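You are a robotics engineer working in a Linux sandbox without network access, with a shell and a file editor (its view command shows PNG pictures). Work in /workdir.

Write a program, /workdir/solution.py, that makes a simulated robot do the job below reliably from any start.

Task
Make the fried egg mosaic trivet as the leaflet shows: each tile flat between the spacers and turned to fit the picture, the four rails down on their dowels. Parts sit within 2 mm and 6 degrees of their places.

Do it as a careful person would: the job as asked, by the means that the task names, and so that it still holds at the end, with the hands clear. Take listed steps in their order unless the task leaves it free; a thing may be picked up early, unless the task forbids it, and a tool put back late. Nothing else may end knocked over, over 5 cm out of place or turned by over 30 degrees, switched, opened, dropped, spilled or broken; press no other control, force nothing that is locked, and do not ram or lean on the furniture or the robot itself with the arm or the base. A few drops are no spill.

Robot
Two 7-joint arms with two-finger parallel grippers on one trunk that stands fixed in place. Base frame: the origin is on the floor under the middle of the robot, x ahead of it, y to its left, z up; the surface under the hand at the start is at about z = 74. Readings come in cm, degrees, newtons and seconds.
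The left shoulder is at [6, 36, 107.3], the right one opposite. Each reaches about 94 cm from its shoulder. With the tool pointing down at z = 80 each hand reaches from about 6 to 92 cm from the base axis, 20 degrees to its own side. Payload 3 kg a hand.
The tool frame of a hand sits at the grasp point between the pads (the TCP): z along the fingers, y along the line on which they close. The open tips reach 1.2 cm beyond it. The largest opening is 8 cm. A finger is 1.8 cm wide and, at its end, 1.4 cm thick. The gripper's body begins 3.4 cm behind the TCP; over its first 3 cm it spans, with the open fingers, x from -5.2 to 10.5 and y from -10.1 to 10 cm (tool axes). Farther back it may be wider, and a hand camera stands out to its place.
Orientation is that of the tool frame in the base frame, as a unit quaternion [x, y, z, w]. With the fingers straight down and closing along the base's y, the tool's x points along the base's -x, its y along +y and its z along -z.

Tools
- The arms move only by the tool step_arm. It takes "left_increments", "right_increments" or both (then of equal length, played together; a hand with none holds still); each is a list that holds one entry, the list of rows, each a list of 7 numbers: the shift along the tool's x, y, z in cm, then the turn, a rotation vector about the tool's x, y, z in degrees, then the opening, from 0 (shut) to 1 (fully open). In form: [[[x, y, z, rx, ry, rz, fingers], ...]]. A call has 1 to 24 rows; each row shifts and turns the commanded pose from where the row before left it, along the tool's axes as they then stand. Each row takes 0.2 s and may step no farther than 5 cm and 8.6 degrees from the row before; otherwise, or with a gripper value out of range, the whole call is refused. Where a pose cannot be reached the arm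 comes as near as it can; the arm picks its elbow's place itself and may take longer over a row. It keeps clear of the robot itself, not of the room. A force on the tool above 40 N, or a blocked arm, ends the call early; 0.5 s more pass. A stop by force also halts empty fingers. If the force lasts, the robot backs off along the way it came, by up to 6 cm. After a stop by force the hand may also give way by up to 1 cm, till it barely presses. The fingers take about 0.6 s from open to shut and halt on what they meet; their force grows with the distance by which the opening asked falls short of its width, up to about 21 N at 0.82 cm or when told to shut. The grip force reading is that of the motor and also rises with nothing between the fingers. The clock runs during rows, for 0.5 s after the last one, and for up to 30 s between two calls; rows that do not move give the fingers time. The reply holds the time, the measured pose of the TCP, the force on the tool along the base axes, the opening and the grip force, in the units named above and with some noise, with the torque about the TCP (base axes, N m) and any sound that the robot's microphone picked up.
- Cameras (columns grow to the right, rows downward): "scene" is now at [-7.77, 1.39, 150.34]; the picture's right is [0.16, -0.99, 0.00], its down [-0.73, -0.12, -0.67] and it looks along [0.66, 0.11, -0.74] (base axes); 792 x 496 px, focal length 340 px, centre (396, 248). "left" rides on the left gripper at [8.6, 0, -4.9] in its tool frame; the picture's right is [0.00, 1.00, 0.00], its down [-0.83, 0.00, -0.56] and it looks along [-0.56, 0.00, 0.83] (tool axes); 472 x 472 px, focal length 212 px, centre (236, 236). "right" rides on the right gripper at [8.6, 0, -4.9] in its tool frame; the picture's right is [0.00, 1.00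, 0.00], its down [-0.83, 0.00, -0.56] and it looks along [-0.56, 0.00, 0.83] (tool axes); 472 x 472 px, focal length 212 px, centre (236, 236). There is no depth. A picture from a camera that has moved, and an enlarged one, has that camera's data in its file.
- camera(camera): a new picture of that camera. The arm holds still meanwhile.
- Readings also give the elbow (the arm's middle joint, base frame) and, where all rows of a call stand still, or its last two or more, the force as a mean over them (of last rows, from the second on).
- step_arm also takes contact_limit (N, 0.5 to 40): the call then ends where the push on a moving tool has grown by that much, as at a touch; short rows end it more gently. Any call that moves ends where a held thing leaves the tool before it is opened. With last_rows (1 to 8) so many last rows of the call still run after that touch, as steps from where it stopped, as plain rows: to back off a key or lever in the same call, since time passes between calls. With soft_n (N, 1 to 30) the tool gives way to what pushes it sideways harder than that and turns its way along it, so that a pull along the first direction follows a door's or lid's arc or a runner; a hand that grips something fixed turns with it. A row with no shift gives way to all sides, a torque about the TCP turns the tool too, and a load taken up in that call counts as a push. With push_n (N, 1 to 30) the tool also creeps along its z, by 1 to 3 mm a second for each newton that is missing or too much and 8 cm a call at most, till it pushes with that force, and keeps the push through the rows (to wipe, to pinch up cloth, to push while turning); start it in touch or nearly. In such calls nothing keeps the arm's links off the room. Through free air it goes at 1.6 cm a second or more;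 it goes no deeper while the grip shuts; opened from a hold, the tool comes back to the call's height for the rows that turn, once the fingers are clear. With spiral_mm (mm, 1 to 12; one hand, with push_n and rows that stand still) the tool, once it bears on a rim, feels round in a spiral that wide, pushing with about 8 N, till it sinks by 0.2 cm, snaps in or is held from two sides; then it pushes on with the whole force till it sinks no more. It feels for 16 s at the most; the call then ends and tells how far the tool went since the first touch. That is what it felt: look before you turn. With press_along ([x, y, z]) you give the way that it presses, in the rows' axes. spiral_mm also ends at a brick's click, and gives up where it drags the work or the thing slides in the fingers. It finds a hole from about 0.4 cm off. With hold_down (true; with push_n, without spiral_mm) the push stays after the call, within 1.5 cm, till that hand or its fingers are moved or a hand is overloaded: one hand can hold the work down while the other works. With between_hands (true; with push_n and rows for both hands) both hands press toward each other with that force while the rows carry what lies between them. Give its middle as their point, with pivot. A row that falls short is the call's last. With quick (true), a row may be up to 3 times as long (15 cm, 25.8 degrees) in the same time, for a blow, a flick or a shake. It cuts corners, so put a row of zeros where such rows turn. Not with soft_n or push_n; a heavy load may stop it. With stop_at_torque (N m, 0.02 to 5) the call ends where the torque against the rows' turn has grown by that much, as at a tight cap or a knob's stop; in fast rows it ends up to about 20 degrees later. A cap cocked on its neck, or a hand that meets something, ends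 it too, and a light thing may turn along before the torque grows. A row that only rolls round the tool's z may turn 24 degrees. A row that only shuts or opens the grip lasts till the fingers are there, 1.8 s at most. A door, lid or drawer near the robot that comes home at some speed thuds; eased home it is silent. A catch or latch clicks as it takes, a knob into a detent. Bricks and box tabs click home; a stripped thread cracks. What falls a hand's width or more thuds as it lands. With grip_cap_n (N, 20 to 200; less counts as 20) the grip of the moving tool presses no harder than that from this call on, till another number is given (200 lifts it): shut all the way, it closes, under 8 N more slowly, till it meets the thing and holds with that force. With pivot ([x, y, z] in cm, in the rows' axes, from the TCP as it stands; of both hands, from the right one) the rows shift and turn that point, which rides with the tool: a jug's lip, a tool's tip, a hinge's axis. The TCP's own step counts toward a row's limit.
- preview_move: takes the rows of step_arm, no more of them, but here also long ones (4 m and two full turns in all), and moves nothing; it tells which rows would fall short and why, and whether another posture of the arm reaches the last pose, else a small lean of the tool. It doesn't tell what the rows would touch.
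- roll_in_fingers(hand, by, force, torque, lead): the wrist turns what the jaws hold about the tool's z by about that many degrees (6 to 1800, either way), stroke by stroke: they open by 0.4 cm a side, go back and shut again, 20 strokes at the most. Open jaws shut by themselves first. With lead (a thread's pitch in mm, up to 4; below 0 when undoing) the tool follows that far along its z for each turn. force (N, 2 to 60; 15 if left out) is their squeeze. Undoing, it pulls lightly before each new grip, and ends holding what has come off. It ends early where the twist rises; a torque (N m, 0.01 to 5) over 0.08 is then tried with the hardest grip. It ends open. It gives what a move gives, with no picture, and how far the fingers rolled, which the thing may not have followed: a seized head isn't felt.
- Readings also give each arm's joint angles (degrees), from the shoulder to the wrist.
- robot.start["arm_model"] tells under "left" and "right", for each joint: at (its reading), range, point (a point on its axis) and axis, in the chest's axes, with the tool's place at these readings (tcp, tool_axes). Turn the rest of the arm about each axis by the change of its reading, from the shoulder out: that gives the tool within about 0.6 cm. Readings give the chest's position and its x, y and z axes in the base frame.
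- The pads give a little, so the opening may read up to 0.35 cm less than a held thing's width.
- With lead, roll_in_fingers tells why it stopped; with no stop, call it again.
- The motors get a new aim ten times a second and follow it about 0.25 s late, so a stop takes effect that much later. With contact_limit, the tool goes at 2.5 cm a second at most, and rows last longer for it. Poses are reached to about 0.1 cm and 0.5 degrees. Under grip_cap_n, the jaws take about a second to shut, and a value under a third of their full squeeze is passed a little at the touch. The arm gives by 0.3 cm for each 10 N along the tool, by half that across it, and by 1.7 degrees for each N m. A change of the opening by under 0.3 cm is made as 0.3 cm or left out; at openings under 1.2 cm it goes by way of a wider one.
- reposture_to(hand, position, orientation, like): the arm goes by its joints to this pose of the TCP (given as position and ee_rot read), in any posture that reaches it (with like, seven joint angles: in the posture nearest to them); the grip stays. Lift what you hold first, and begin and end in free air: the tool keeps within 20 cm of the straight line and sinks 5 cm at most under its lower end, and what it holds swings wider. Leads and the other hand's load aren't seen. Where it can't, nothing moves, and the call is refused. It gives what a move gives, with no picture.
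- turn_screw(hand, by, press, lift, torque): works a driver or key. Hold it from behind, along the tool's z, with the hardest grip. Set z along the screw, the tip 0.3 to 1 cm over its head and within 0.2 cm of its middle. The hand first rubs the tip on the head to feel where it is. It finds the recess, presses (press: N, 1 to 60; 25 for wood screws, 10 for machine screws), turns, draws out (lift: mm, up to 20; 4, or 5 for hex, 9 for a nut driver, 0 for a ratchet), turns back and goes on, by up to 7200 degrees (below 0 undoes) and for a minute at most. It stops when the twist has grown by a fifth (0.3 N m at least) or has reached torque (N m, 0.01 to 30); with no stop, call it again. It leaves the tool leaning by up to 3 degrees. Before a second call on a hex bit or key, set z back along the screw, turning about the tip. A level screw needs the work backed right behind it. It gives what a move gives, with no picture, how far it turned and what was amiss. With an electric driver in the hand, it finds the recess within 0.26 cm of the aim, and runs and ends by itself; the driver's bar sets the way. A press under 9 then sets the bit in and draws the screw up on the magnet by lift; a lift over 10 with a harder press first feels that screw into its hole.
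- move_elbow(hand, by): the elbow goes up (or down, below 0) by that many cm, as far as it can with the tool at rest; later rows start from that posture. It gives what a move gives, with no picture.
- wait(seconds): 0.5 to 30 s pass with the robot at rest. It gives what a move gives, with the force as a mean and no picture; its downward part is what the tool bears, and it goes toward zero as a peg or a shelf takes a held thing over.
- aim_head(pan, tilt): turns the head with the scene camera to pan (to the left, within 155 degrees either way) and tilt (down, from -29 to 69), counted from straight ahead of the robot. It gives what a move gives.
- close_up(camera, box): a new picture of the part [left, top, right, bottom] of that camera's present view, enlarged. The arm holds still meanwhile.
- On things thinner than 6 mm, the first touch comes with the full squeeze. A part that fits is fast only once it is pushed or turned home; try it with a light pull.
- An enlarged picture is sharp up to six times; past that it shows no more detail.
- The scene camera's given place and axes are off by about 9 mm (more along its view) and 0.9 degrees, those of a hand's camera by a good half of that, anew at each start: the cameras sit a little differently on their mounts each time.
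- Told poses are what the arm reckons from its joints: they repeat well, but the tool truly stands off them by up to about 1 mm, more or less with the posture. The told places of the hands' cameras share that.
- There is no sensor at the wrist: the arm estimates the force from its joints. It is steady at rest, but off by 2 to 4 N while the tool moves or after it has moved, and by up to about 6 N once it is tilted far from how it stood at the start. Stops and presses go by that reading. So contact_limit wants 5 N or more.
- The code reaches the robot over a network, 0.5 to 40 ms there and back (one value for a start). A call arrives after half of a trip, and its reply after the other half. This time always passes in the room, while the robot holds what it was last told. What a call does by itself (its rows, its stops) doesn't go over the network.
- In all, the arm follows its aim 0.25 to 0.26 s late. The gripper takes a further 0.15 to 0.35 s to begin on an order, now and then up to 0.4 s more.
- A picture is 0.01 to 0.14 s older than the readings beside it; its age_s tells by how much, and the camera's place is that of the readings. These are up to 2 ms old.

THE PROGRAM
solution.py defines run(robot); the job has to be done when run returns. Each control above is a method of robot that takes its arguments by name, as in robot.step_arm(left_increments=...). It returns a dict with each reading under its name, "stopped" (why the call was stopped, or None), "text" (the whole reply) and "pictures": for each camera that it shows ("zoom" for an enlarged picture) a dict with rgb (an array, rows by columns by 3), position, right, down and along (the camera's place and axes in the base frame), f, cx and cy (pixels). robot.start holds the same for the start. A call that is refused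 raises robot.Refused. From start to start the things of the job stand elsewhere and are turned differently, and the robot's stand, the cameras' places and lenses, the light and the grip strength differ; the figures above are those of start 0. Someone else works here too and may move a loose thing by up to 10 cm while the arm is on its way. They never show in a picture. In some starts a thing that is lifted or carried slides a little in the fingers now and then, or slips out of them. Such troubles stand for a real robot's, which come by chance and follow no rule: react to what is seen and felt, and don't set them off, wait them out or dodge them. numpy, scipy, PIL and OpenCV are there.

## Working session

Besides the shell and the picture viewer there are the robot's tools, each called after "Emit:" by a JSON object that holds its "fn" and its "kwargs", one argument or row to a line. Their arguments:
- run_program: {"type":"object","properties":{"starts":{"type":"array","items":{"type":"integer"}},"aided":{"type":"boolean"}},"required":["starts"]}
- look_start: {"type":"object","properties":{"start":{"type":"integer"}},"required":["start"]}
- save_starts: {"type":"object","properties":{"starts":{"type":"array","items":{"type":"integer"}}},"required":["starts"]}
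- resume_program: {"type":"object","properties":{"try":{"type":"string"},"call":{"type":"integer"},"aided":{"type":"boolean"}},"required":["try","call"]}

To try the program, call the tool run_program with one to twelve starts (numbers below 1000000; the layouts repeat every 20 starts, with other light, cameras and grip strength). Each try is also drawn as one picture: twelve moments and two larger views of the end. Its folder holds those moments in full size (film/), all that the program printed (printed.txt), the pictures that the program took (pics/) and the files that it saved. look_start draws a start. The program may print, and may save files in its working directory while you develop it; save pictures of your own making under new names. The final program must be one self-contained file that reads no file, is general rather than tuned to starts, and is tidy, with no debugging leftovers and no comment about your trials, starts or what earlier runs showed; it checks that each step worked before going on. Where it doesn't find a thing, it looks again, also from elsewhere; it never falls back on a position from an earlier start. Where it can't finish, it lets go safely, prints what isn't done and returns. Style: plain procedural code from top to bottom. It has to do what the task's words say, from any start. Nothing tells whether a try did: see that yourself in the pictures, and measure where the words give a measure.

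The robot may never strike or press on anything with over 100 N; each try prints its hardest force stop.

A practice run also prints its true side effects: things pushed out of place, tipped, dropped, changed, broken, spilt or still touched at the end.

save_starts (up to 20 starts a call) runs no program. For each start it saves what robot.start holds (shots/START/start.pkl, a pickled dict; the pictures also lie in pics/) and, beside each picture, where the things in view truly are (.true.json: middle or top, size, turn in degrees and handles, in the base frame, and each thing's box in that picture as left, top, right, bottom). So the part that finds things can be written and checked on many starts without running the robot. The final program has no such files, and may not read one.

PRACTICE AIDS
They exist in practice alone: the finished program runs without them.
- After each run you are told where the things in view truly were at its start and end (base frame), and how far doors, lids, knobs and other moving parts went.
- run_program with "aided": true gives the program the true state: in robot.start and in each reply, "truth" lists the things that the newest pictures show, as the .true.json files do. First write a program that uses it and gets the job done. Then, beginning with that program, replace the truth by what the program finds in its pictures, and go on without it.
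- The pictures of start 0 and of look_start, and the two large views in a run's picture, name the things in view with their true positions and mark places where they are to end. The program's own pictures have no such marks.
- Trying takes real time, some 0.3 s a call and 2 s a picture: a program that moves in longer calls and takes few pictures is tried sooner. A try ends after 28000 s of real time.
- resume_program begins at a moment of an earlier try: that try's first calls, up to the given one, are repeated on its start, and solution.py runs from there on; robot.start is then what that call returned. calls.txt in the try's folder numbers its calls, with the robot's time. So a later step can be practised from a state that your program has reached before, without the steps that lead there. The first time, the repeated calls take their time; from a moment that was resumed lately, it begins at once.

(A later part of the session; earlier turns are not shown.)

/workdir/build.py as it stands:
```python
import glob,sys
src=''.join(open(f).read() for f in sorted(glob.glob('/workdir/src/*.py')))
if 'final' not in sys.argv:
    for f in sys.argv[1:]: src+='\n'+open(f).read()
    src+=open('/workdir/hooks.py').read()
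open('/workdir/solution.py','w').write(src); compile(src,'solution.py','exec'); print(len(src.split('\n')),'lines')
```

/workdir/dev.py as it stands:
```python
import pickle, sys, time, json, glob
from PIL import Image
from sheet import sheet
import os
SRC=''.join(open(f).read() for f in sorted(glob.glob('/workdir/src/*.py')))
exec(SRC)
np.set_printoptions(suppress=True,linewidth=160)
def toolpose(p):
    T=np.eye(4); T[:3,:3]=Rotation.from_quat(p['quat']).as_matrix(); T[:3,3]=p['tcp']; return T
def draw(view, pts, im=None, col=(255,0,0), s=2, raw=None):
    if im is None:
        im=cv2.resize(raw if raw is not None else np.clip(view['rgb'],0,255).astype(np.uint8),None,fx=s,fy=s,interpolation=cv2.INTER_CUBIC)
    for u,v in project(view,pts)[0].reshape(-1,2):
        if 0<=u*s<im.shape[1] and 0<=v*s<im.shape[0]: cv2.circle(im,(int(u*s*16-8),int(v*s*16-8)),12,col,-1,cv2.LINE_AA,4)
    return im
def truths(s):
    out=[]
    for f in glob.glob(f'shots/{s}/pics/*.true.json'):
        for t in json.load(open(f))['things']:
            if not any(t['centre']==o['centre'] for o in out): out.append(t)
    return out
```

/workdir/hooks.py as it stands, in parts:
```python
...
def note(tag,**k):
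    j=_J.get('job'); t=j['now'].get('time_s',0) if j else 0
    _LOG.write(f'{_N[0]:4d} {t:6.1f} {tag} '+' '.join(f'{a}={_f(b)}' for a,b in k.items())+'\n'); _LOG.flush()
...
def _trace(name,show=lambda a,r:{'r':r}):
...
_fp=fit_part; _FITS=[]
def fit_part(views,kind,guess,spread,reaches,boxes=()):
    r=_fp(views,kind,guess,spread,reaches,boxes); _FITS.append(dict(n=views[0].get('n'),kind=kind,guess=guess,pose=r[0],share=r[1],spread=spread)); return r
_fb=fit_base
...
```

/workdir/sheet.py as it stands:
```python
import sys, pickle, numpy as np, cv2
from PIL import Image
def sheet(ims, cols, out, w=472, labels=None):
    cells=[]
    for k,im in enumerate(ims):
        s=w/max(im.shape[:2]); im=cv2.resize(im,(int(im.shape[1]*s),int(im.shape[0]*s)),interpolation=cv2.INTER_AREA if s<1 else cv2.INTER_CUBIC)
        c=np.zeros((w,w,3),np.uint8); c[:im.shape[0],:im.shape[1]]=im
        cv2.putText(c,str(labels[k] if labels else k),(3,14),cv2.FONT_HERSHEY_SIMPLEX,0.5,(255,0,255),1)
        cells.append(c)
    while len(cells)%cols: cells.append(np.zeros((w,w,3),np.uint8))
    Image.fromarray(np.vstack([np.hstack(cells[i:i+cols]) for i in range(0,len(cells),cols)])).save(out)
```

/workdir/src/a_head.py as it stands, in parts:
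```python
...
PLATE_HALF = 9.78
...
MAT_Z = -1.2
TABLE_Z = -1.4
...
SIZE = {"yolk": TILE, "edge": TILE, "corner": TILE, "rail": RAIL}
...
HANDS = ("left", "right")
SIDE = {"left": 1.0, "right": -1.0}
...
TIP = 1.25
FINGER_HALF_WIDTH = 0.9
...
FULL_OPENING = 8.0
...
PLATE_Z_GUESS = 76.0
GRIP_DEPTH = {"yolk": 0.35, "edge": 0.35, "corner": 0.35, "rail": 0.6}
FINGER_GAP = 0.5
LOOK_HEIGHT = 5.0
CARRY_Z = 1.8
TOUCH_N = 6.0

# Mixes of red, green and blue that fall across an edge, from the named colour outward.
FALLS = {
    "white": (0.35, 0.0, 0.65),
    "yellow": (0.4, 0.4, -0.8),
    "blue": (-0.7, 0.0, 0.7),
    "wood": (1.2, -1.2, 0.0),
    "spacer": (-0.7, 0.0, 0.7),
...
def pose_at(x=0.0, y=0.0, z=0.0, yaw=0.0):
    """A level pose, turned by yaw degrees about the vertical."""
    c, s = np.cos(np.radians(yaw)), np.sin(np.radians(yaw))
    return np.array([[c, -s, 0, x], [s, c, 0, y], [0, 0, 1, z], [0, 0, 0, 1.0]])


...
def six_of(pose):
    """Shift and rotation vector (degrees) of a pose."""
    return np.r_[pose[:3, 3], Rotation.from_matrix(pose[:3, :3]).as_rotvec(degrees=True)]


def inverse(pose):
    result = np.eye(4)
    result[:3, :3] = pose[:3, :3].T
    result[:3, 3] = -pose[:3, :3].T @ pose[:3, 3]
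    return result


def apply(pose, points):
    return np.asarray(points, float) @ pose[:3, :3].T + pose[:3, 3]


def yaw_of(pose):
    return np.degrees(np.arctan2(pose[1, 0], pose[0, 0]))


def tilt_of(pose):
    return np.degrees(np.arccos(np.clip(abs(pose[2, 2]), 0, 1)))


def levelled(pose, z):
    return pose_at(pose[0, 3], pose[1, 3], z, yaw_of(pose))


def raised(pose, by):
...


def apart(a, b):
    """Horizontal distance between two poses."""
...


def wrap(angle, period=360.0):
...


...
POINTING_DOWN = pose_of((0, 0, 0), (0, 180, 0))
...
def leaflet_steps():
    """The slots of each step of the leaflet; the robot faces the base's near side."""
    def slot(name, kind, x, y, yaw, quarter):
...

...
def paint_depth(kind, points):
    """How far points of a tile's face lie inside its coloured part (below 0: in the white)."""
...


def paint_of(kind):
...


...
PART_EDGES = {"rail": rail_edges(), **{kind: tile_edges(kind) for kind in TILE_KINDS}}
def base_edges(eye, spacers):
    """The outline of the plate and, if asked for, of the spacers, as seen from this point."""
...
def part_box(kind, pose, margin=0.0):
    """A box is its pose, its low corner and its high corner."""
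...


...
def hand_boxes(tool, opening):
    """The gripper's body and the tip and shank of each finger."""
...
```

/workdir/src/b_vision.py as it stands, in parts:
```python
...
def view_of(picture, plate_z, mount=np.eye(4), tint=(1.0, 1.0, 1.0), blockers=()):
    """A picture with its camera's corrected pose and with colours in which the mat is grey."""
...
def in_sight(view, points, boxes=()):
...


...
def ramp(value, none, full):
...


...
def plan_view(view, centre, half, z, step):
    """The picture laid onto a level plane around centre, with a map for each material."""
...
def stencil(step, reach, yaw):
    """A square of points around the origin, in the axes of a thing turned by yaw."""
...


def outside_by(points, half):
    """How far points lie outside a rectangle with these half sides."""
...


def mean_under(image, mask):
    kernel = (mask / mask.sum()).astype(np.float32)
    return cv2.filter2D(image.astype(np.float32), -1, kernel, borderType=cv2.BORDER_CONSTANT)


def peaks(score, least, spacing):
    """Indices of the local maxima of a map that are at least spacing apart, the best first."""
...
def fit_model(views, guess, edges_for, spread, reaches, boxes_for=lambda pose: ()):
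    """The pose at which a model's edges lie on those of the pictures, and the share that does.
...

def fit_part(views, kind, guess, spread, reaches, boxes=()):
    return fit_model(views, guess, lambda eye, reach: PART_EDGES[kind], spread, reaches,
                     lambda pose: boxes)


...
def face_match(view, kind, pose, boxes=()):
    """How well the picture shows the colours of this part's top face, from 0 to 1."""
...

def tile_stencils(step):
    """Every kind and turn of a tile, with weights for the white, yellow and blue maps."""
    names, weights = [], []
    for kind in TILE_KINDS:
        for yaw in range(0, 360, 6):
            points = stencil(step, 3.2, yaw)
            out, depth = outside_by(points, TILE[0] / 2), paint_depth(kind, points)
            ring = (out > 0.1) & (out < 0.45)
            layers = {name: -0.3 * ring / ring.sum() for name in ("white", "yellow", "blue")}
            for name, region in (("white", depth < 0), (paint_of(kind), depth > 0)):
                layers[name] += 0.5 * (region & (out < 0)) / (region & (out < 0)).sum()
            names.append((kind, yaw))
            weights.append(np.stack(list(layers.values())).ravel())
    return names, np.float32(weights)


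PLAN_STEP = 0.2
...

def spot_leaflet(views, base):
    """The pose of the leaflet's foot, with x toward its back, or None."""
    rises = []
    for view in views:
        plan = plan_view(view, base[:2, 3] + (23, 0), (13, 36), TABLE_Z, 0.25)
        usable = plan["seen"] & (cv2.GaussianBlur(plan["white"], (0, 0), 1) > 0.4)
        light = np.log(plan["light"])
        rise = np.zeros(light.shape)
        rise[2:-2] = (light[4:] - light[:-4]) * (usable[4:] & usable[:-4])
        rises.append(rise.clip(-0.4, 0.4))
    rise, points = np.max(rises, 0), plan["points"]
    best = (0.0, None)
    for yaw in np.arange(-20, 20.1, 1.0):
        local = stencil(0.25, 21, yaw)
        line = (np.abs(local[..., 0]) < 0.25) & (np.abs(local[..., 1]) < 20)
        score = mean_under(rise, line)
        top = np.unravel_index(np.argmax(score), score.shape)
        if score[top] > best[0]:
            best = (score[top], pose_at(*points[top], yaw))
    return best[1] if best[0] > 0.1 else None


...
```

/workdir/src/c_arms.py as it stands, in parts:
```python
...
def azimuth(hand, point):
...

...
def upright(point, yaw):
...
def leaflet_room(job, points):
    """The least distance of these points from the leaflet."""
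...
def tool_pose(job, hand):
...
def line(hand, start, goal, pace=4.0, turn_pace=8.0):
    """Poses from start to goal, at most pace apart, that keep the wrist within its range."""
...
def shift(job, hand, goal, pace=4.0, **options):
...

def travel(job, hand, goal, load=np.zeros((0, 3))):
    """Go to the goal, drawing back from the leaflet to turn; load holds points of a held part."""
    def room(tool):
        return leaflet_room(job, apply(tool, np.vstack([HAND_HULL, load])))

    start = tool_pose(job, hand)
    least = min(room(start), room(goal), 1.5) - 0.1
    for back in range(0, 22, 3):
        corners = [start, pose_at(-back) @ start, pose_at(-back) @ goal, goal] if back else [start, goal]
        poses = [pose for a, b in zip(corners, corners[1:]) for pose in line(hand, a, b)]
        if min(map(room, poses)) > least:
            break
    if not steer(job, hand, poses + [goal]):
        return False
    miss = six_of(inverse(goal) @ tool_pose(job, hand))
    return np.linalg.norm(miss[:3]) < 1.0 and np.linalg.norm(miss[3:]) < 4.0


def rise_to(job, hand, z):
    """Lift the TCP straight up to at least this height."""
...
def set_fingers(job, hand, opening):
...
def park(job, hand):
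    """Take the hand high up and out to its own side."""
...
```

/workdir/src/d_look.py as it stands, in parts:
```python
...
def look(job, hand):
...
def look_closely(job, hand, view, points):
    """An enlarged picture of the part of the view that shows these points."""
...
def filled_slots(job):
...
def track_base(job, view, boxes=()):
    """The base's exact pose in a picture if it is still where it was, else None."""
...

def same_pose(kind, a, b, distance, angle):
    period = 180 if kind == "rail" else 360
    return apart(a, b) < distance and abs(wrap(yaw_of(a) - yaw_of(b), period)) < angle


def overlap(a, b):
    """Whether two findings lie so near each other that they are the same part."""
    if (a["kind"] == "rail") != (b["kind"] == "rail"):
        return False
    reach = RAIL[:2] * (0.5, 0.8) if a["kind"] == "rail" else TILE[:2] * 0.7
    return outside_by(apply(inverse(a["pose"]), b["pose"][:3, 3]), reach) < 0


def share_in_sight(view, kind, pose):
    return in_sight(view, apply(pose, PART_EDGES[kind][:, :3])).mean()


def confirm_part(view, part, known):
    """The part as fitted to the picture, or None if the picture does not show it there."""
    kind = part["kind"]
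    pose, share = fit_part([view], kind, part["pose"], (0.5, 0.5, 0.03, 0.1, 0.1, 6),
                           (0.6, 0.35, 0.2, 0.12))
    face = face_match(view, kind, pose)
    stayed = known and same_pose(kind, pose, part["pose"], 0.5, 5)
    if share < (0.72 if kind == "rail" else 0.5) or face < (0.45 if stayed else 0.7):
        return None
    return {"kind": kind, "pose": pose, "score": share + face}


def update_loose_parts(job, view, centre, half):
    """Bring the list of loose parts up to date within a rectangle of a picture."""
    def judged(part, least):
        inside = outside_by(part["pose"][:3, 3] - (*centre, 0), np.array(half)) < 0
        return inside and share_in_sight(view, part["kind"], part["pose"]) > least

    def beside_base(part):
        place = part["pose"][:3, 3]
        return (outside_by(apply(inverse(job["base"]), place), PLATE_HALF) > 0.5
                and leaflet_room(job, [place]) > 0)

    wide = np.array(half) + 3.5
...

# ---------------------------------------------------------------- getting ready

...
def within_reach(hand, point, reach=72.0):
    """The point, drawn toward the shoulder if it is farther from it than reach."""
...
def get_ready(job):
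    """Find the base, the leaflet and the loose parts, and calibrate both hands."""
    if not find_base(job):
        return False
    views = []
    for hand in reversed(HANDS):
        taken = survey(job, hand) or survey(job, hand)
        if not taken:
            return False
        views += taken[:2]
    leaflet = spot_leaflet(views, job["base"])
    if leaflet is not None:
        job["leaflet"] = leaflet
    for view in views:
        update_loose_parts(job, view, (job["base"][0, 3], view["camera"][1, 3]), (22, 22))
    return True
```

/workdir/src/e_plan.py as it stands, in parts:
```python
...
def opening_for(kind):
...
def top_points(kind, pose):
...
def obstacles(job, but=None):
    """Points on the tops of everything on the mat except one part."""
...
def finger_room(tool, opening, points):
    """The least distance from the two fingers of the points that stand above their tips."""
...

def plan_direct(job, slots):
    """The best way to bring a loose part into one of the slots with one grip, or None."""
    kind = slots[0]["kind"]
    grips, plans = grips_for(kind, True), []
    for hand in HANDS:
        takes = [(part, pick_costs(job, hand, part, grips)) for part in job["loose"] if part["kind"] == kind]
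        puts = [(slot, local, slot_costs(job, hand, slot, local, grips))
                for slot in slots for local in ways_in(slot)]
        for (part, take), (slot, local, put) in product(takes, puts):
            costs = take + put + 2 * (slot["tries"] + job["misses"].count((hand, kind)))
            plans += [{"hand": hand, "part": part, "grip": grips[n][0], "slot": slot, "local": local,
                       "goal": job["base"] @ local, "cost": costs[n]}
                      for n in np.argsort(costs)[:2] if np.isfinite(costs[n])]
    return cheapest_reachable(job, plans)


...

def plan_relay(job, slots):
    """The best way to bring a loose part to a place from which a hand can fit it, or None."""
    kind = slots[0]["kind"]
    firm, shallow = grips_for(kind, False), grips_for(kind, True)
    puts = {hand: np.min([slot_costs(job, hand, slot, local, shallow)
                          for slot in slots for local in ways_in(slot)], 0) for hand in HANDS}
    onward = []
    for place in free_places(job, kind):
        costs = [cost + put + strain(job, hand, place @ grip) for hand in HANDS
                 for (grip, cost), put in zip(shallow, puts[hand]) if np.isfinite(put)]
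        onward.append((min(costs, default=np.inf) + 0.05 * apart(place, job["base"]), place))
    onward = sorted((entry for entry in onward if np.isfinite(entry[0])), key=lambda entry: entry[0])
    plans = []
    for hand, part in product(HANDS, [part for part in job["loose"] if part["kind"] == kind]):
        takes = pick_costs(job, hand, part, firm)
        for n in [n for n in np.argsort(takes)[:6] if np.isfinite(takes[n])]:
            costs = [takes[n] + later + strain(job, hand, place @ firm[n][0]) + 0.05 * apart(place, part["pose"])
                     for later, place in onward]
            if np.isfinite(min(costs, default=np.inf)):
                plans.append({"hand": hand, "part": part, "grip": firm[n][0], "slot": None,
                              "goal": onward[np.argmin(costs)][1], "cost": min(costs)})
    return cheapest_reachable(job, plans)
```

```bash
cd /workdir && cat runs/007_start2/log.txt; wc -l src/*.py
```

```text
   0    0.0 find_base r=True base=[58.20 2.20 0.00 0.00 0.00 0.00]
  13   17.9 STOP why=stopped in row 16 (right hand): the force on the tool changed by as much as was asked; the commanded pose now  at=[55.68 1.27 77.27] F=[0.50 1.20 0.90] w=0.00
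  14   22.7 survey hand=right n=4 mount=[-0.20 0.07 0.28 0.48 0.12 -0.39] z=76.02 base=[57.70 3.30 0.00 0.00 0.00 -0.42]
  27   42.0 STOP why=stopped in row 15 (left hand): the force on the tool changed by as much as was asked; the commanded pose now l at=[55.75 5.33 77.27] F=[1.50 -0.60 0.20] w=0.00
  28   46.8 survey hand=left n=4 mount=[-0.15 0.33 -0.32 -0.04 0.00 -0.01] z=76.02 base=[57.69 3.37 0.00 0.00 0.00 -0.19]
  28   46.8 get_ready r=True leaflet=[77.69 -2.88 -1.40 0.00 0.00 -9.00] kinds=cccceeeeeeeerrrryyyy
  29   46.8 plan_direct hand=left to=far left yolk tile part=[53.66 18.47] grip=[0.00 0.00 0.90 0.00 -0.00 0.00] cost=0.40
  31   51.6 sight_part r=[0.07 -0.02 -0.02 -0.00 0.03 -0.02]
  38   59.0 sight_held ok=(True, True) held=([-0.05 0.14 0.17 1.23 0.08 1.13], 0.92) base=([0.04 -0.01 -0.03 -0.05 0.02 -0.07], 0.94)
  40   59.8 STOP why=stopped in row 15 (left hand): the force on the tool changed by as much as was asked; the commanded pose now l at=[59.79 5.17 77.93] F=[1.20 1.30 -1.50] w=3.49
  40   63.4 down kind=yolk left=0.32 miss=[0.00 -0.01 -0.32 0.00 0.00 -0.25]
  45   66.6 slot name=far left yolk tile off=[-0.09 0.01 0.04 -0.29 0.24 0.75] share=0.96 face=1.00
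  46   66.6 plan_direct hand=left to=near left yolk tile part=[66.67 26.23] grip=[0.00 0.00 0.90 0.00 -0.00 90.00] cost=0.66
  48   68.8 sight_part r=[-0.03 0.16 0.00 0.01 -0.00 -0.12]
  55   80.1 sight_held ok=(True, True) held=([0.10 -0.05 -0.00 -0.31 -1.01 -0.65], 0.90) base=([-0.12 -0.01 -0.08 0.23 -0.22 -0.05], 0.95)
  57   81.0 STOP why=stopped in row 15 (left hand): the force on the tool changed by as much as was asked; the commanded pose now l at=[55.61 5.22 77.98] F=[1.70 -0.60 -1.30] w=3.49
  57   84.7 down kind=yolk left=0.24 miss=[0.02 0.01 -0.24 0.00 -0.00 -0.12]
  62   88.2 slot name=near left yolk tile off=[-0.01 -0.05 0.11 -0.31 0.31 0.04] share=0.95 face=1.00
  63   88.2 plan_direct hand=left to=near right yolk tile part=[51.86 26.30] grip=[0.00 0.00 0.90 0.00 -0.00 90.00] cost=0.64
  65   93.7 sight_part r=[-0.06 -0.02 0.00 -0.01 -0.00 0.21]
  70   99.6 STOP why=stopped in row 11 (left hand): the held thing left the tool; the commanded pose is now the measured one at=[55.22 4.38 79.68] F=[1.00 -0.60 -1.00] w=2.49
  70  102.1 travel r=False
  70  102.1 carry r=False
  73  107.3 end real=127.24
  291 src/a_head.py
  334 src/b_vision.py
  153 src/c_arms.py
  199 src/d_look.py
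  147 src/e_plan.py
  153 src/f_work.py
 1277 total
```

```bash
cd /workdir && cat >> dev.py <<'EOF'
def load(run):
    d=glob.glob(f'/workdir/runs/*{run}*')[-1] if not os.path.isdir(run) else run
    P,F=pickle.load(open(d+'/dbg.pkl','rb')); return {p['n']:p for p in P},F
def pview(p):
    pic=dict(p['pic'],rgb=cv2.imdecode(p['jpg'],1)); a=p['arm']
    v=view_of(pic,a['plate_z'],a['mount'],a['tint'],hand_boxes(p['tool'],p['width'])); v['raw']=pic['rgb']; return v
EOF
cat > show.py <<'EOF'
exec(open('/workdir/dev.py').read())
P,F=load(sys.argv[1]); ims=[]; ns=[int(a) for a in sys.argv[2:] if a.isdigit()]
if not ns: print(list(P)); sys.exit()
for n in ns:
    v=pview(P[n]); im=cv2.resize(v['raw'],None,fx=2,fy=2,interpolation=cv2.INTER_CUBIC)
    for f in F:
        if f['n']!=n or 'raw' in sys.argv: continue
        pts=base_edges(apply(inverse(f['pose']),v['camera'][:3,3]),True)[:,:3] if f['kind']=='base' else PART_EDGES[f['kind']][:,:3]
        draw(v,apply(f['pose'],pts),im,(255,0,0) if f['share']>.5 else (255,0,255))
    ims.append(im)
c=min(len(ims),3 if len(ims) in(3,5,6,9) else 2 if len(ims)<=4 else 4)
sheet(ims,c,'/workdir/tmp/a.png',{1:944,2:760,3:600,4:480}[c],ns)
EOF
python show.py 007_start2; python show.py 007_start2 37 38 45 54 55 62; python - <<'EOF'
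exec(open('/workdir/dev.py').read())
P,F=load('007_start2')
for n in (38,55):
    print([ (t['centre'],t['yaw'],t['tilt'],t['foot_top_z']) for t in P[n]['truth'] if t['centre'][2]>77], six_of(P[n]['tool']@POINTING_DOWN).round(2), [six_of(f['pose']).round(2) for f in F if f['n']==n])
EOF
```

```text
[4, 6, 8, 10, 18, 20, 22, 24, 31, 37, 38, 44, 45, 48, 54, 55, 61, 62, 65]
[([59.8, 5.4, 78.4], 0.0, 1, [77.9, 78.9])] [59.78  5.38  3.61  0.11  0.23 -0.11] [array([59.73,  5.52,  2.88,  1.35,  0.3 ,  1.01])]
[] [ 55.86   5.35   3.61   0.18   0.18 179.77] [array([55.91,  5.45,  2.71,  0.55, -0.86, 89.12])]
```

View /workdir/tmp/a.png

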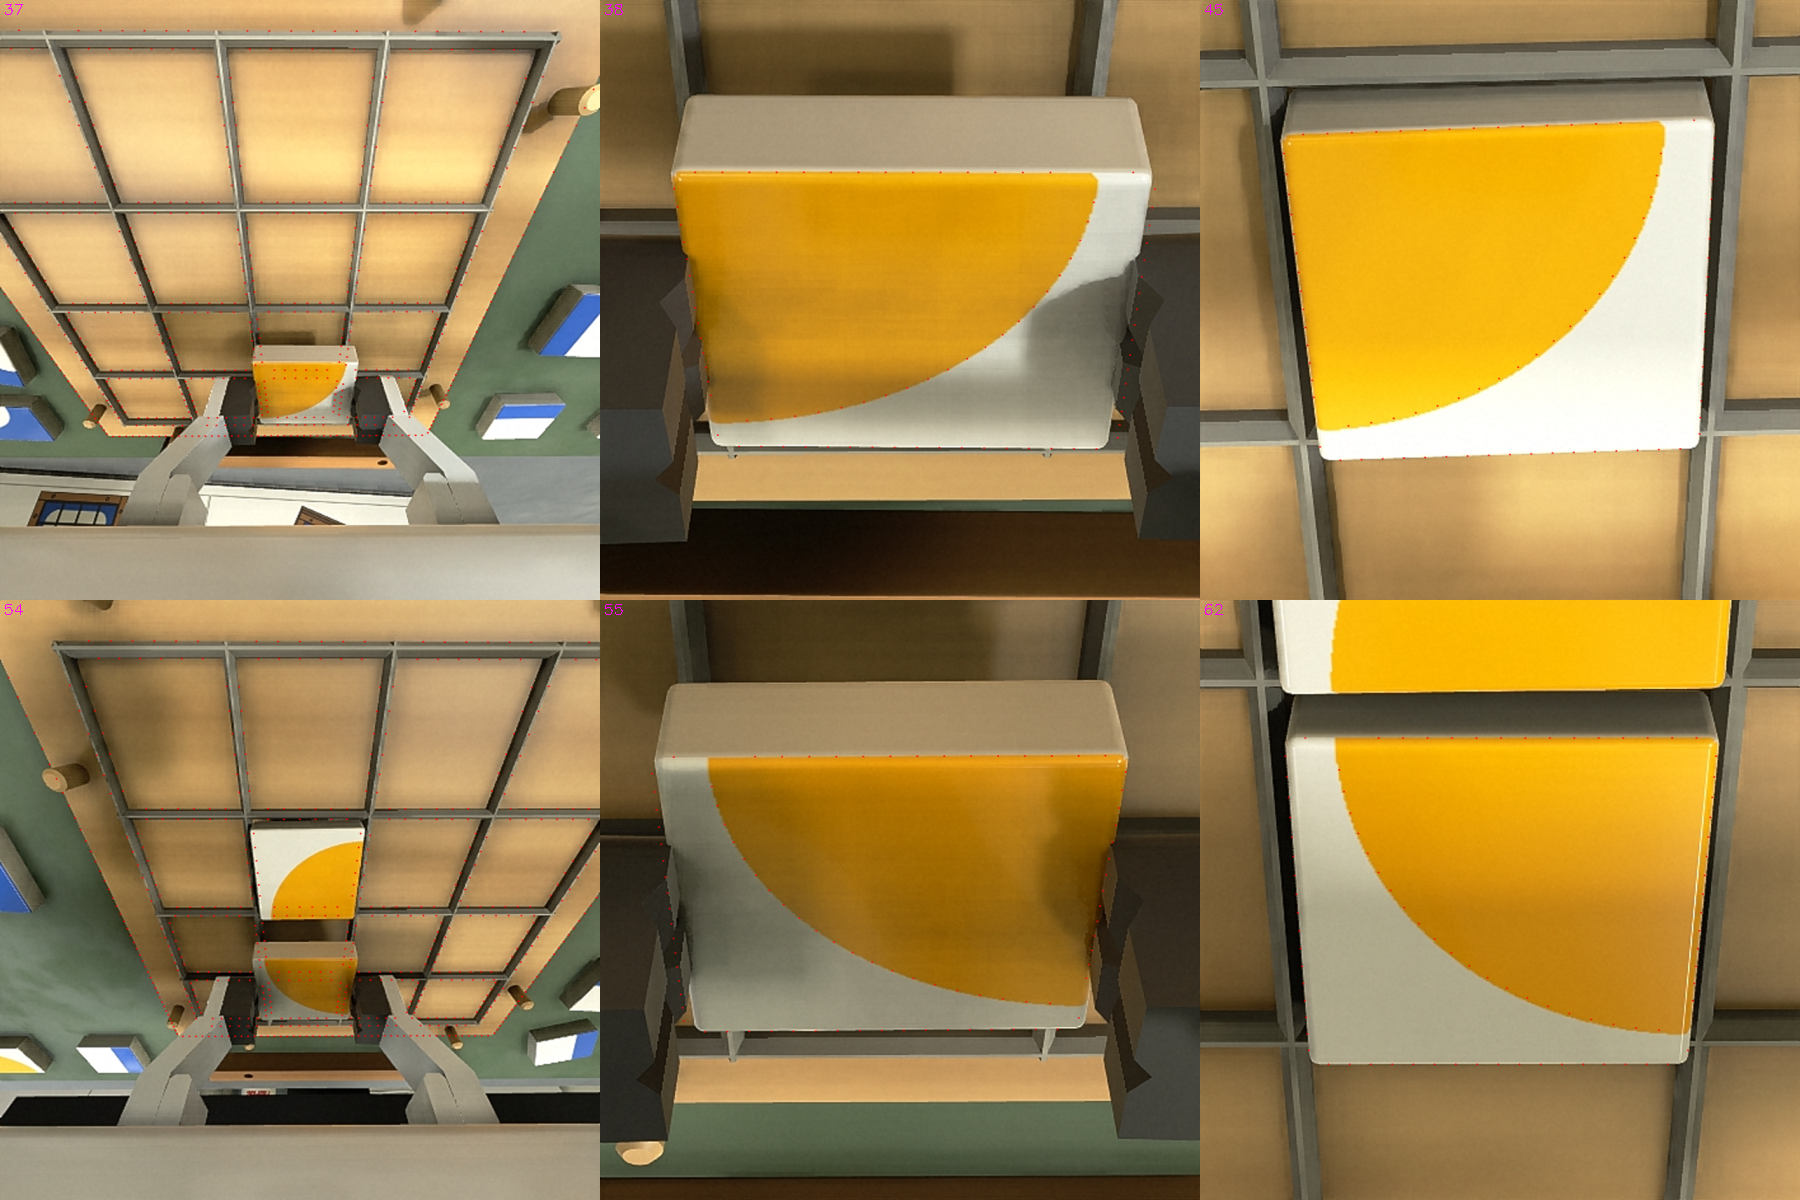

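```bash
cd /workdir && python - <<'EOF'
s=open('src/b_vision.py').read()
a=s.index('def tile_stencils'); b=s.index('def spot_leaflet')
s=s[:a]+'''def part_template(kind, yaw):
    """Weights for the maps of a plan view that score a part of this kind and turn."""
    points = stencil(PLAN_STEP, SIZE[kind][0] / 2 + 1.5, yaw)
    out = outside_by(points, SIZE[kind][:2] / 2)
    if kind == "rail":
        ring = (out > 0.2) & (out < 1.4)
        return {"bar": (out < 0) / (out < 0).sum() - 0.7 * ring / ring.sum()}
    ring, painted = (out > 0.1) & (out < 0.45), paint_depth(kind, points) > 0
    regions = {"glaze": (out < 0) & ~painted, paint_of(kind): (out < 0) & painted}
    return {name: 0.5 * region / region.sum() - 0.3 * ring / ring.sum() for name, region in regions.items()}


TEMPLATES = {kind: {yaw: part_template(kind, yaw) for yaw in (range(0, 180, 4) if kind == "rail" else range(0, 360, 8))}
             for kind in SIZE}


def spot_parts(plan, kind, least):
    """Rough poses of parts of this kind whose top faces lie in the plane of the plan view."""
    maps = {**plan, "glaze": plan["white"] * ramp(plan["over_mat"], 1.2, 1.55),
            "bar": plan["wood"] * (0.6 + 0.4 * ramp(plan["over_mat"], 0.6, 1.0))}
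    scores = [sum(correlate(maps[name], weights) for name, weights in template.items())
              for template in TEMPLATES[kind].values()]
    turn = np.array(list(TEMPLATES[kind]))[np.argmax(scores, 0)]
    return [pose_at(*plan["points"][top], turn[top]) for top in peaks(np.max(scores, 0), least, 0.9 / PLAN_STEP)]


'''+s[b:]
s=s.replace('''def mean_under(image, mask):
    kernel = (mask / mask.sum()).astype(np.float32)
    return cv2.filter2D(image.astype(np.float32), -1, kernel, borderType=cv2.BORDER_CONSTANT)
''','''def correlate(image, weights):
    return cv2.filter2D(np.float32(image), -1, np.float32(weights), borderType=cv2.BORDER_CONSTANT)


def mean_under(image, mask):
    return correlate(image, mask / mask.sum())
''')
s=s.replace('''def fit_part(views, kind, guess, spread, reaches, boxes=()):
    return fit_model(views, guess, lambda eye, reach: PART_EDGES[kind], spread, reaches,
                     lambda pose: boxes)
''','''def fit_part(views, kind, guess, spread, reaches, tool=None):
    """Fit a part; if the tool holds it, the edges under the pads are left out."""
    rows = PART_EDGES[kind]
    if tool is not None:
        along, across, _ = np.abs(apply(inverse(tool) @ guess, rows[:, :3])).T
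        rows = rows[(along > FINGER_HALF_WIDTH + 0.3) | (across < SIZE[kind][1] / 2 - 0.3)]
    plain = rows.copy()
    plain[(rows[:, 6:9] == FALLS["white"]).all(1), 6:9] = FALLS["any"]
    return fit_model(views, guess, lambda eye, reach: rows if reach > 0.25 else plain, spread, reaches)
''')
open('src/b_vision.py','w').write(s)

s=open('src/a_head.py').read()
s=s.replace('TOUCH_N = 6.0\n','TOUCH_N = 6.0\nPLAN_STEP = 0.2\n').replace('"yolk": 0.35, "edge": 0.35, "corner": 0.35, "rail": 0.6','"yolk": 0.55, "edge": 0.55, "corner": 0.55, "rail": 0.8')
open('src/a_head.py','w').write(s)

s=open('src/c_arms.py').read()
s=s.replace('def travel(job, hand, goal, load=np.zeros((0, 3))):','def travel(job, hand, goal, load=np.zeros((0, 3)), pace=4.0):').replace('for pose in line(hand, a, b)]\n        if min','for pose in line(hand, a, b, pace)]\n        if min')
open('src/c_arms.py','w').write(s)

s=open('src/d_look.py').read()
a=s.index('def same_pose'); b=s.index('# ---------------------------------------------------------------- getting ready')
s=s[:a]+'''def same_pose(kind, a, b, distance, angle):
    period = 180 if kind == "rail" else 360
    return (np.linalg.norm((a - b)[:3, 3]) < distance
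            and abs(wrap(yaw_of(a) - yaw_of(b), period)) < angle)


def overlap(a, b, share):
    """Whether the middle of one part lies within this share of the other's size from its middle."""
    return any(outside_by(apply(inverse(one["pose"]), other["pose"][:3, 3]), SIZE[one["kind"]][:2] * share) < 0
               for one, other in ((a, b), (b, a)))


def lies_on_mat(part):
    return abs(part["pose"][2, 3] - MAT_Z - SIZE[part["kind"]][2]) < 0.3 and tilt_of(part["pose"]) < 4


def share_in_sight(view, kind, pose):
    return in_sight(view, apply(pose, PART_EDGES[kind][:, :3])).mean()


def confirm_part(view, kind, guess, known):
    """A part on the mat as fitted to the picture, or None if the picture does not show it there."""
    pose, share = fit_part([view], kind, guess, (0.5, 0.5, 0.03, 0.1, 0.1, 6), (0.6, 0.35, 0.2, 0.12))
    face = face_match(view, kind, pose)
    stayed = known and same_pose(kind, pose, guess, 0.5, 5)
    if share < (0.72 if kind == "rail" else 0.5) or face < (0.45 if stayed else 0.75):
        return None
    return {"kind": kind, "pose": pose, "score": share + face}


def update_loose_parts(job, view, centre, half):
    """Bring the list of the parts on the mat up to date within a square of a picture."""
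    def judged(kind, pose, least):
        inside = outside_by(pose[:2, 3] - centre, half) < 0
        clear = not any(overlap({"kind": kind, "pose": pose}, stray, 1.3) for stray in strays)
        return inside and clear and share_in_sight(view, kind, pose) > least

    strays = [part for part in job["loose"] if not lies_on_mat(part)]
    seen = [confirm_part(view, part["kind"], part["pose"], True) for part in job["loose"]
            if judged(part["kind"], part["pose"], 0.5)]
    for kind in SIZE:
        plan = plan_view(view, centre, [half + SIZE[kind][0] / 2 + 1.5] * 2, MAT_Z + SIZE[kind][2], PLAN_STEP)
        plan["wood"] *= outside_by(apply(inverse(job["base"]), plan["points"]), PLATE_HALF) > 0.2
        for pose in spot_parts(plan, kind, 0.55):
            beside_base = outside_by(apply(inverse(job["base"]), pose[:3, 3]), PLATE_HALF) > 0.5
            if beside_base and leaflet_room(job, [pose[:3, 3]]) > 0 and judged(kind, pose, 0.7):
                seen.append(confirm_part(view, kind, pose, False))
    unseen = [part for part in job["loose"] if not judged(part["kind"], part["pose"], 0.9)]
    job["loose"] = []
    for part in sorted(filter(None, seen), key=lambda part: -part["score"]) + unseen:
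        if not lies_on_mat(part) or not any(overlap(other, part, 0.7) for other in job["loose"] if lies_on_mat(other)):
            job["loose"].append(part)


def fit_freely(views, kind, guess):
    """A part that may lie at any height and slant, with a score for how well the pictures show it."""
    pose, share = fit_part(views, kind, guess, (1, 1, 1, 12, 12, 10), (0.7, 0.5, 0.35, 0.25, 0.15, 0.1))
    return {"kind": kind, "pose": pose, "score": share * face_match(views[-1], kind, pose), "views": views}


def spot_stray(job, hand, view, kind, centre):
    """The part of this kind near centre that is on no list, whatever it lies on, or None."""
    known = [part["pose"] for part in job["loose"] if part["kind"] == kind]
    known += [job["base"] @ slot["local"] for slot in filled_slots(job) if slot["kind"] == kind]

    def is_new(pose):
        return not any(same_pose(kind, pose, other, 0.6, 8) for other in known)

    found = []
    for under in (MAT_Z, -0.3, 0.5, 1.0):
        plan = plan_view(view, centre, [8 + SIZE[kind][0] / 2] * 2, under + SIZE[kind][2], PLAN_STEP)
        found += [fit_freely([view], kind, pose) for pose in spot_parts(plan, kind, 0.45)[:12] if is_new(pose)]
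    found = sorted((part for part in found if is_new(part["pose"])), key=lambda part: -part["score"])
    for part in found[:3]:
        close = look_closely(job, hand, view, top_points(kind, part["pose"]))
        part = fit_freely([close], kind, part["pose"])
        if part["score"] > 0.45 and is_new(part["pose"]) and -0.5 < part["pose"][2, 3] - MAT_Z - SIZE[kind][2] < 3.5:
            return part
    return None


def find_stray(job, hand, kind, centre):
    """Look from several sides for a part that has fallen near centre, and put it on the list."""
    job[hand]["opening"] = FULL_OPENING
    rise_to(job, hand, LOOK_HEIGHT + 2)
    spot = within_reach(hand, np.r_[centre, 16.0 if kind == "rail" else 11.0], 76.0)
    for turn in (0, -60, 50):
        travel(job, hand, upright(spot, azimuth(hand, spot) + turn * SIDE[hand]))
        view = look(job, hand)
        track_base(job, view)
        part = spot_stray(job, hand, view, kind, centre)
        if part is not None:
            job["loose"].append(part)
            return part
    return None


'''+s[b:]
s=s.replace('(job["base"][0, 3], view["camera"][1, 3]), (22, 22))','np.array([job["base"][0, 3], view["camera"][1, 3]]), 22)')
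open('src/d_look.py','w').write(s)

s=open('src/e_plan.py').read()
s=s.replace('def plan_direct(job, slots):','def plan_direct(job, parts, slots):').replace('def plan_relay(job, slots):','def plan_relay(job, parts, slots):')
s=s.replace('for part in job["loose"] if part["kind"] == kind]\n        puts','for part in parts]\n        puts').replace('product(HANDS, [part for part in job["loose"] if part["kind"] == kind])','product(HANDS, parts)')
s=s.replace(' + 2 * (slot["tries"] + job["misses"].count((hand, kind)))','')
open('src/e_plan.py','w').write(s)
EOF
cat > src/f_work.py <<'EOF'

# ---------------------------------------------------------------- taking and setting down

def is_holding(job, hand, kind):
    return job[hand]["opening"] == 0 and abs(job["now"][f"{hand}_width"] - SIZE[kind][1] + 0.1) < 0.35


def underside(kind, pose):
    return pose @ pose_at(z=-SIZE[kind][2])


def sight_part(job, hand, part):
    """Look at a part from just above its grip; the part as it lies now, or None if it is gone."""
    kind, view = part["kind"], look(job, hand)
    update_loose_parts(job, view, part["pose"][:2, 3], 9)
    now = next((other for other in job["loose"] if other["kind"] == kind
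                and same_pose(kind, other["pose"], part["pose"], 1.5, 15)), None)
    if now is not None and not lies_on_mat(now):
        close = look_closely(job, hand, view, top_points(kind, now["pose"]))
        now.update(fit_freely(now["views"][-1:] + [close], kind, now["pose"]))
        if now["score"] < 0.35:
            job["loose"] = [other for other in job["loose"] if other is not now]
            return None
    return now


def take(job, plan):
    """Grip the planned part where it lies now; tell whether the hand holds it."""
    hand, kind, planned = plan["hand"], plan["part"]["kind"], plan["part"]["pose"]
    job[hand]["opening"] = opening_for(kind)
    if not travel(job, hand, raised(planned @ plan["grip"], LOOK_HEIGHT)):
        return False
    part = sight_part(job, hand, plan["part"])
    if part is None:
        return False
    pose = levelled(part["pose"], MAT_Z + SIZE[kind][2]) if lies_on_mat(part) else part["pose"]
    half_turns = round(wrap(yaw_of(planned) - yaw_of(pose)) / 180)
    tool = pose @ pose_at(yaw=180 * half_turns) @ plan["grip"]
    if finger_room(tool, opening_for(kind), obstacles(job, part)) < 0.1:
        return False
    if not (shift(job, hand, tool @ pose_at(z=-2.0)) and shift(job, hand, tool, 0.3, contact_limit=2 * TOUCH_N)):
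        return False
    set_fingers(job, hand, 0.0)
    if not is_holding(job, hand, kind):
        set_fingers(job, hand, opening_for(kind) + 1)
        return False
    job["loose"] = [other for other in job["loose"] if other is not part]
    return True


def carry(job, plan):
    """Lift the held part and bring it over its goal; tell whether it got there."""
    hand, kind = plan["hand"], plan["part"]["kind"]
    load = top_points(kind, inverse(plan["grip"]))
    tool = tool_pose(job, hand)
    lowest = apply(tool, load)[:, 2].min() - SIZE[kind][2]
    over = raised(plan["goal"], CARRY_Z + SIZE[kind][2] - plan["goal"][2, 3])
    return (shift(job, hand, raised(tool, max(CARRY_Z - lowest, 0.5)), 1.0)
            and travel(job, hand, over @ plan["grip"], load, 2.5) and is_holding(job, hand, kind))


def sight_held(job, plan):
    """The poses of the held part and of the base from one place, each None if not made out."""
    hand, kind = plan["hand"], plan["part"]["kind"]
    tool = tool_pose(job, hand)
    guess = tool @ inverse(plan["grip"])
    view = look(job, hand)
    close = view if kind == "rail" else look_closely(job, hand, view, top_points(kind, guess))
    held, share = fit_part([close], kind, guess, (0.3, 0.3, 0.2, 3, 3, 2), (0.5, 0.3, 0.2, 0.12, 0.08), tool)
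    base = track_base(job, view, [part_box(kind, held, 0.1)])
    return held if share > 0.5 and face_match(close, kind, held) > 0.45 else None, base


def let_go(job, hand, kind):
    shift(job, hand, raised(tool_pose(job, hand), 0.08))
    set_fingers(job, hand, SIZE[kind][1] + 0.7)
    rise_to(job, hand, tool_pose(job, hand)[2, 3] + LOOK_HEIGHT)


def set_aside(job, plan):
    """Set the held part down on the mat at the plan's goal; tell whether it got there."""
    hand, kind = plan["hand"], plan["part"]["kind"]
    tool = plan["goal"] @ plan["grip"]
    if shift(job, hand, raised(tool, 0.8), 0.4, contact_limit=2 * TOUCH_N):
        shift(job, hand, raised(tool, -0.6), 0.1, contact_limit=TOUCH_N)
    if not is_holding(job, hand, kind):
        return False
    let_go(job, hand, kind)
    job["loose"].append({"kind": kind, "pose": plan["goal"]})
    return True


def insert(job, plan):
    """Line the held part up with its slot by sight and lower it in; tell whether it went in."""
    hand, kind = plan["hand"], plan["part"]["kind"]
    for _ in range(5):
        held, base = sight_held(job, plan)
        if held is None or base is None:
            return False
        tool = tool_pose(job, hand)
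        plan["grip"] = inverse(held) @ tool
        seat, bottom = underside(kind, base @ plan["local"]), underside(kind, held)
        if tilt_of(held) < 2.5:
            bottom = levelled(bottom, bottom[2, 3])
        seated = levelled(seat, seat[2, 3]) @ inverse(bottom) @ tool
        if apart(seat, bottom) < 0.5 and tilt_of(held) < 2.5:
            if shift(job, hand, raised(seated, 1.4)):
                shift(job, hand, raised(seated, -0.3), 0.1, contact_limit=TOUCH_N)
            if not is_holding(job, hand, kind):
                return False
            depth = TIP - plan["grip"][2, 3]
            note("down", kind=kind, depth=depth, left=tool_pose(job, hand)[2, 3] - seated[2, 3], miss=six_of(inverse(seated) @ tool_pose(job, hand)))
            if tool_pose(job, hand)[2, 3] - seated[2, 3] < 0.85:
                let_go(job, hand, kind)
                return True
        if not shift(job, hand, raised(seated, CARRY_Z)):
            return False
    return False


def sight_slot(job, hand, slot):
    """The pose of the part at a slot, in the slot's frame, or None if there is none."""
    view = look(job, hand)
    base = track_base(job, view)
    if base is None:
        return None
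    kind, seat = slot["kind"], base @ slot["local"]
    close = view if kind == "rail" else look_closely(job, hand, view, top_points(kind, seat))
    pose, share = fit_part([close], kind, seat, (0.4, 0.4, 0.3, 5, 5, 5), (0.5, 0.3, 0.2, 0.12, 0.08))
    note("slot", name=slot["name"], off=six_of(inverse(seat) @ pose), share=share, face=face_match(close, kind, pose))
    return inverse(seat) @ pose if share > 0.5 and face_match(close, kind, pose) > 0.45 else None


def is_seated(offset):
    return (offset is not None and np.abs(offset[:3, 3]).max() < 0.25 and tilt_of(offset) < 3
            and abs(yaw_of(offset)) < 4)


def do_step(job, step):
    kind = step[0]["kind"]
    for _ in range(3 * len(step) + 6):
        slots = [slot for slot in step if not slot["filled"]]
        if not slots:
            return True
        parts = [part for part in job["loose"] if part["kind"] == kind]
        parts = [part for part in parts if not lies_on_mat(part)] or parts
        plan = plan_direct(job, parts, slots) or plan_relay(job, parts, slots)
        if plan is None:
            return False
        hand = plan["hand"]
        if not take(job, plan):
            rise_to(job, hand, 16)
            update_loose_parts(job, look(job, hand), plan["part"]["pose"][:2, 3], 15)
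            continue
        if carry(job, plan) and plan["slot"] is None and set_aside(job, plan):
            continue
        if is_holding(job, hand, kind) and plan["slot"] and insert(job, plan):
            plan["slot"]["filled"] = is_seated(sight_slot(job, hand, plan["slot"]))
            if plan["slot"]["filled"]:
                continue
        if is_holding(job, hand, kind):
            return False
        centre = (tool_pose(job, hand) @ inverse(plan["grip"]))[:2, 3]
        if find_stray(job, hand, kind, centre) is None:
            return False
    return False


def run(robot):
    job = {"robot": robot, "now": robot.start, "steps": leaflet_steps(), "loose": []}
    for hand in HANDS:
        job[hand] = {"plate_z": PLATE_Z_GUESS, "mount": np.eye(4), "tint": (1.0, 1.0, 1.0), "opening": FULL_OPENING}
    job["leaflet"] = pose_at(110, 0, TABLE_Z)
    if get_ready(job):
        for step in job["steps"]:
            if not do_step(job, step):
                break
    for hand in HANDS:
        park(job, hand)
    missing = [slot["name"] for step in job["steps"] for slot in step if not slot["filled"]]
    print(f"Not done: {len(missing)} from {missing[0]}" if missing else "The trivet is finished.")
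EOF
cat >> hooks.py <<'EOF'
_trace('spot_stray',lambda a,r:dict(centre=a[4],r=r and r['pose'],score=r and r['score'],truth=[(t['name'][0],t['centre'],t['yaw'],t['tilt']) for t in _J.get('truth') or [] if a[3] in t['name'] and np.hypot(*(np.array(t['centre'][:2])-a[4]))<7]))
EOF
sed -i 's/def fit_part(views,kind,guess,spread,reaches,boxes=()):/def fit_part(views,kind,guess,spread,reaches,boxes=None):/; s/_FITS.append(dict(n=views\[0\]/_FITS.append(dict(n=views[-1]/' hooks.py
python build.py
```

```text
1392 lines
```

Emit:
{"fn": "run_program", "kwargs": {
  "starts": [2,5],
  "aided": true
}}

```text
start 2: the program ran to its end; ended at 233 s after 177 calls; force stops 1, the hardest at 40 N; side effects: none; picture: runs/008_start2/film.png
truly, at the start (base frame, cm): trivet base middle [57.7, 3.3, 75.9], turned -90.0 degrees; yolk tile middle [44.3, 26.4, 75.2], turned -91.0 degrees; edge tile middle [59.3, 18.8, 75.2], turned 177.0 degrees; edge tile middle [51.6, -12.2, 75.2], turned -94.0 degrees; corner tile middle [61.0, -10.8, 75.2], turned -103.0 degrees; frame rail middle [42.7, 3.4, 75.4], turned -90.0 degrees; yolk tile middle [51.8, 26.3, 75.2], turned -91.0 degrees; edge tile middle [66.6, -19.8, 75.2], turned -89.0 degrees; edge tile middle [59.3, 26.3, 75.2], turned 1.0 degrees; corner tile middle [59.1, -19.7, 75.2], turned 5.0 degrees; frame rail middle [70.6, 4.8, 75.4], turned -92.0 degrees; yolk tile middle [53.7, 18.4, 75.2], turned -20.0 degrees; edge tile middle [44.1, -19.6, 75.2], turned 177.0 degrees; edge tile middle [45.4, -12.5, 75.2], turned -156.0 degrees; corner tile middle [51.6, -19.7, 75.2], turned -2.0 degrees; frame rail middle [55.9, 34.8, 75.4], turned 0.0 degrees
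truly, at the end (base frame, cm): trivet base middle [57.7, 3.3, 75.9], turned -90.0 degrees; yolk tile middle [59.6, 1.3, 76.4], turned -91.0 degrees; edge tile middle [63.7, 1.3, 76.4], turned -89.0 degrees; edge tile middle [63.7, 5.2, 76.4], turned -90.0 degrees; corner tile middle [61.0, -10.8, 75.2], turned -103.0 degrees; frame rail middle [42.7, 3.4, 75.4], turned -90.0 degrees; yolk tile middle [55.6, 1.3, 76.4], turned 180.0 degrees; edge tile middle [66.6, -19.8, 75.2], turned -89.0 degrees; edge tile middle [59.3, 26.3, 75.2], turned 1.0 degrees; corner tile middle [59.1, -19.7, 75.2], turned 5.0 degrees; frame rail middle [70.6, 4.8, 75.4], turned -92.0 degrees; yolk tile middle [59.7, 5.2, 76.4], turned 0.0 degrees; edge tile middle [60.0, 9.2, 76.6], turned 0.0 degrees; edge tile middle [45.4, -12.5, 75.2], turned -156.0 degrees; corner tile middle [51.6, -19.7, 75.2], turned -2.0 degrees; frame rail middle [55.9, 34.8, 75.4], turned 0.0 degrees
Not done: 13 from left edge tile 2

start 5: the program ran to its end; ended at 227 s after 183 calls; force stops 0; side effects: trivet edge2 is still touched; picture: runs/008_start5/film.png
truly, at the start (base frame, cm): trivet base middle [51.8, 13.8, 75.9], turned -92.0 degrees; yolk tile middle [38.4, 35.7, 75.2], turned 4.0 degrees; edge tile middle [53.9, 29.2, 75.2], turned 175.0 degrees; edge tile middle [45.2, -1.5, 75.2], turned -96.0 degrees; corner tile middle [52.7, -1.7, 75.2], turned 2.0 degrees; frame rail middle [36.8, 14.4, 75.4], turned -92.0 degrees; yolk tile middle [46.7, 37.0, 75.2], turned -93.0 degrees; edge tile middle [59.9, -9.5, 75.2], turned -91.0 degrees; edge tile middle [55.4, 34.8, 75.2], turned -76.0 degrees; corner tile middle [52.4, -9.2, 75.2], turned 3.0 degrees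; frame rail middle [65.0, 13.3, 75.4], turned -92.0 degrees; yolk tile middle [46.4, 28.3, 75.2], turned -172.0 degrees; edge tile middle [37.4, -8.7, 75.2], turned 175.0 degrees; edge tile middle [37.7, -1.2, 75.2], turned -8.0 degrees; corner tile middle [44.9, -8.9, 75.2], turned -3.0 degrees; frame rail middle [51.0, 45.4, 75.4], turned -2.0 degrees
truly, at the end (base frame, cm): trivet base middle [51.8, 13.7, 75.9], turned -92.0 degrees; yolk tile middle [53.7, 11.6, 76.4], turned -92.0 degrees; edge tile middle [57.7, 11.5, 76.4], turned -92.0 degrees; edge tile middle [57.9, 15.5, 76.4], turned -91.0 degrees; corner tile middle [52.7, -1.7, 75.2], turned 2.0 degrees; frame rail middle [36.8, 14.4, 75.4], turned -92.0 degrees; yolk tile middle [53.8, 15.6, 76.4], turned -2.0 degrees; edge tile middle [42.1, 40.0, 102.9], turned 0.0 degrees; edge tile middle [55.4, 34.8, 75.2], turned -76.0 degrees; corner tile middle [52.4, -9.2, 75.2], turned 3.0 degrees; frame rail middle [65.0, 13.3, 75.4], turned -92.0 degrees; yolk tile middle [49.8, 15.8, 76.4], turned 89.0 degrees; edge tile middle [37.4, -8.7, 75.2], turned 175.0 degrees; edge tile middle [37.7, -1.2, 75.2], turned -8.0 degrees; corner tile middle [44.9, -9.0, 75.2], turned -3.0 degrees; frame rail middle [51.0, 45.4, 75.4], turned -2.0 degrees
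Not done: 13 from left edge tile 2
```

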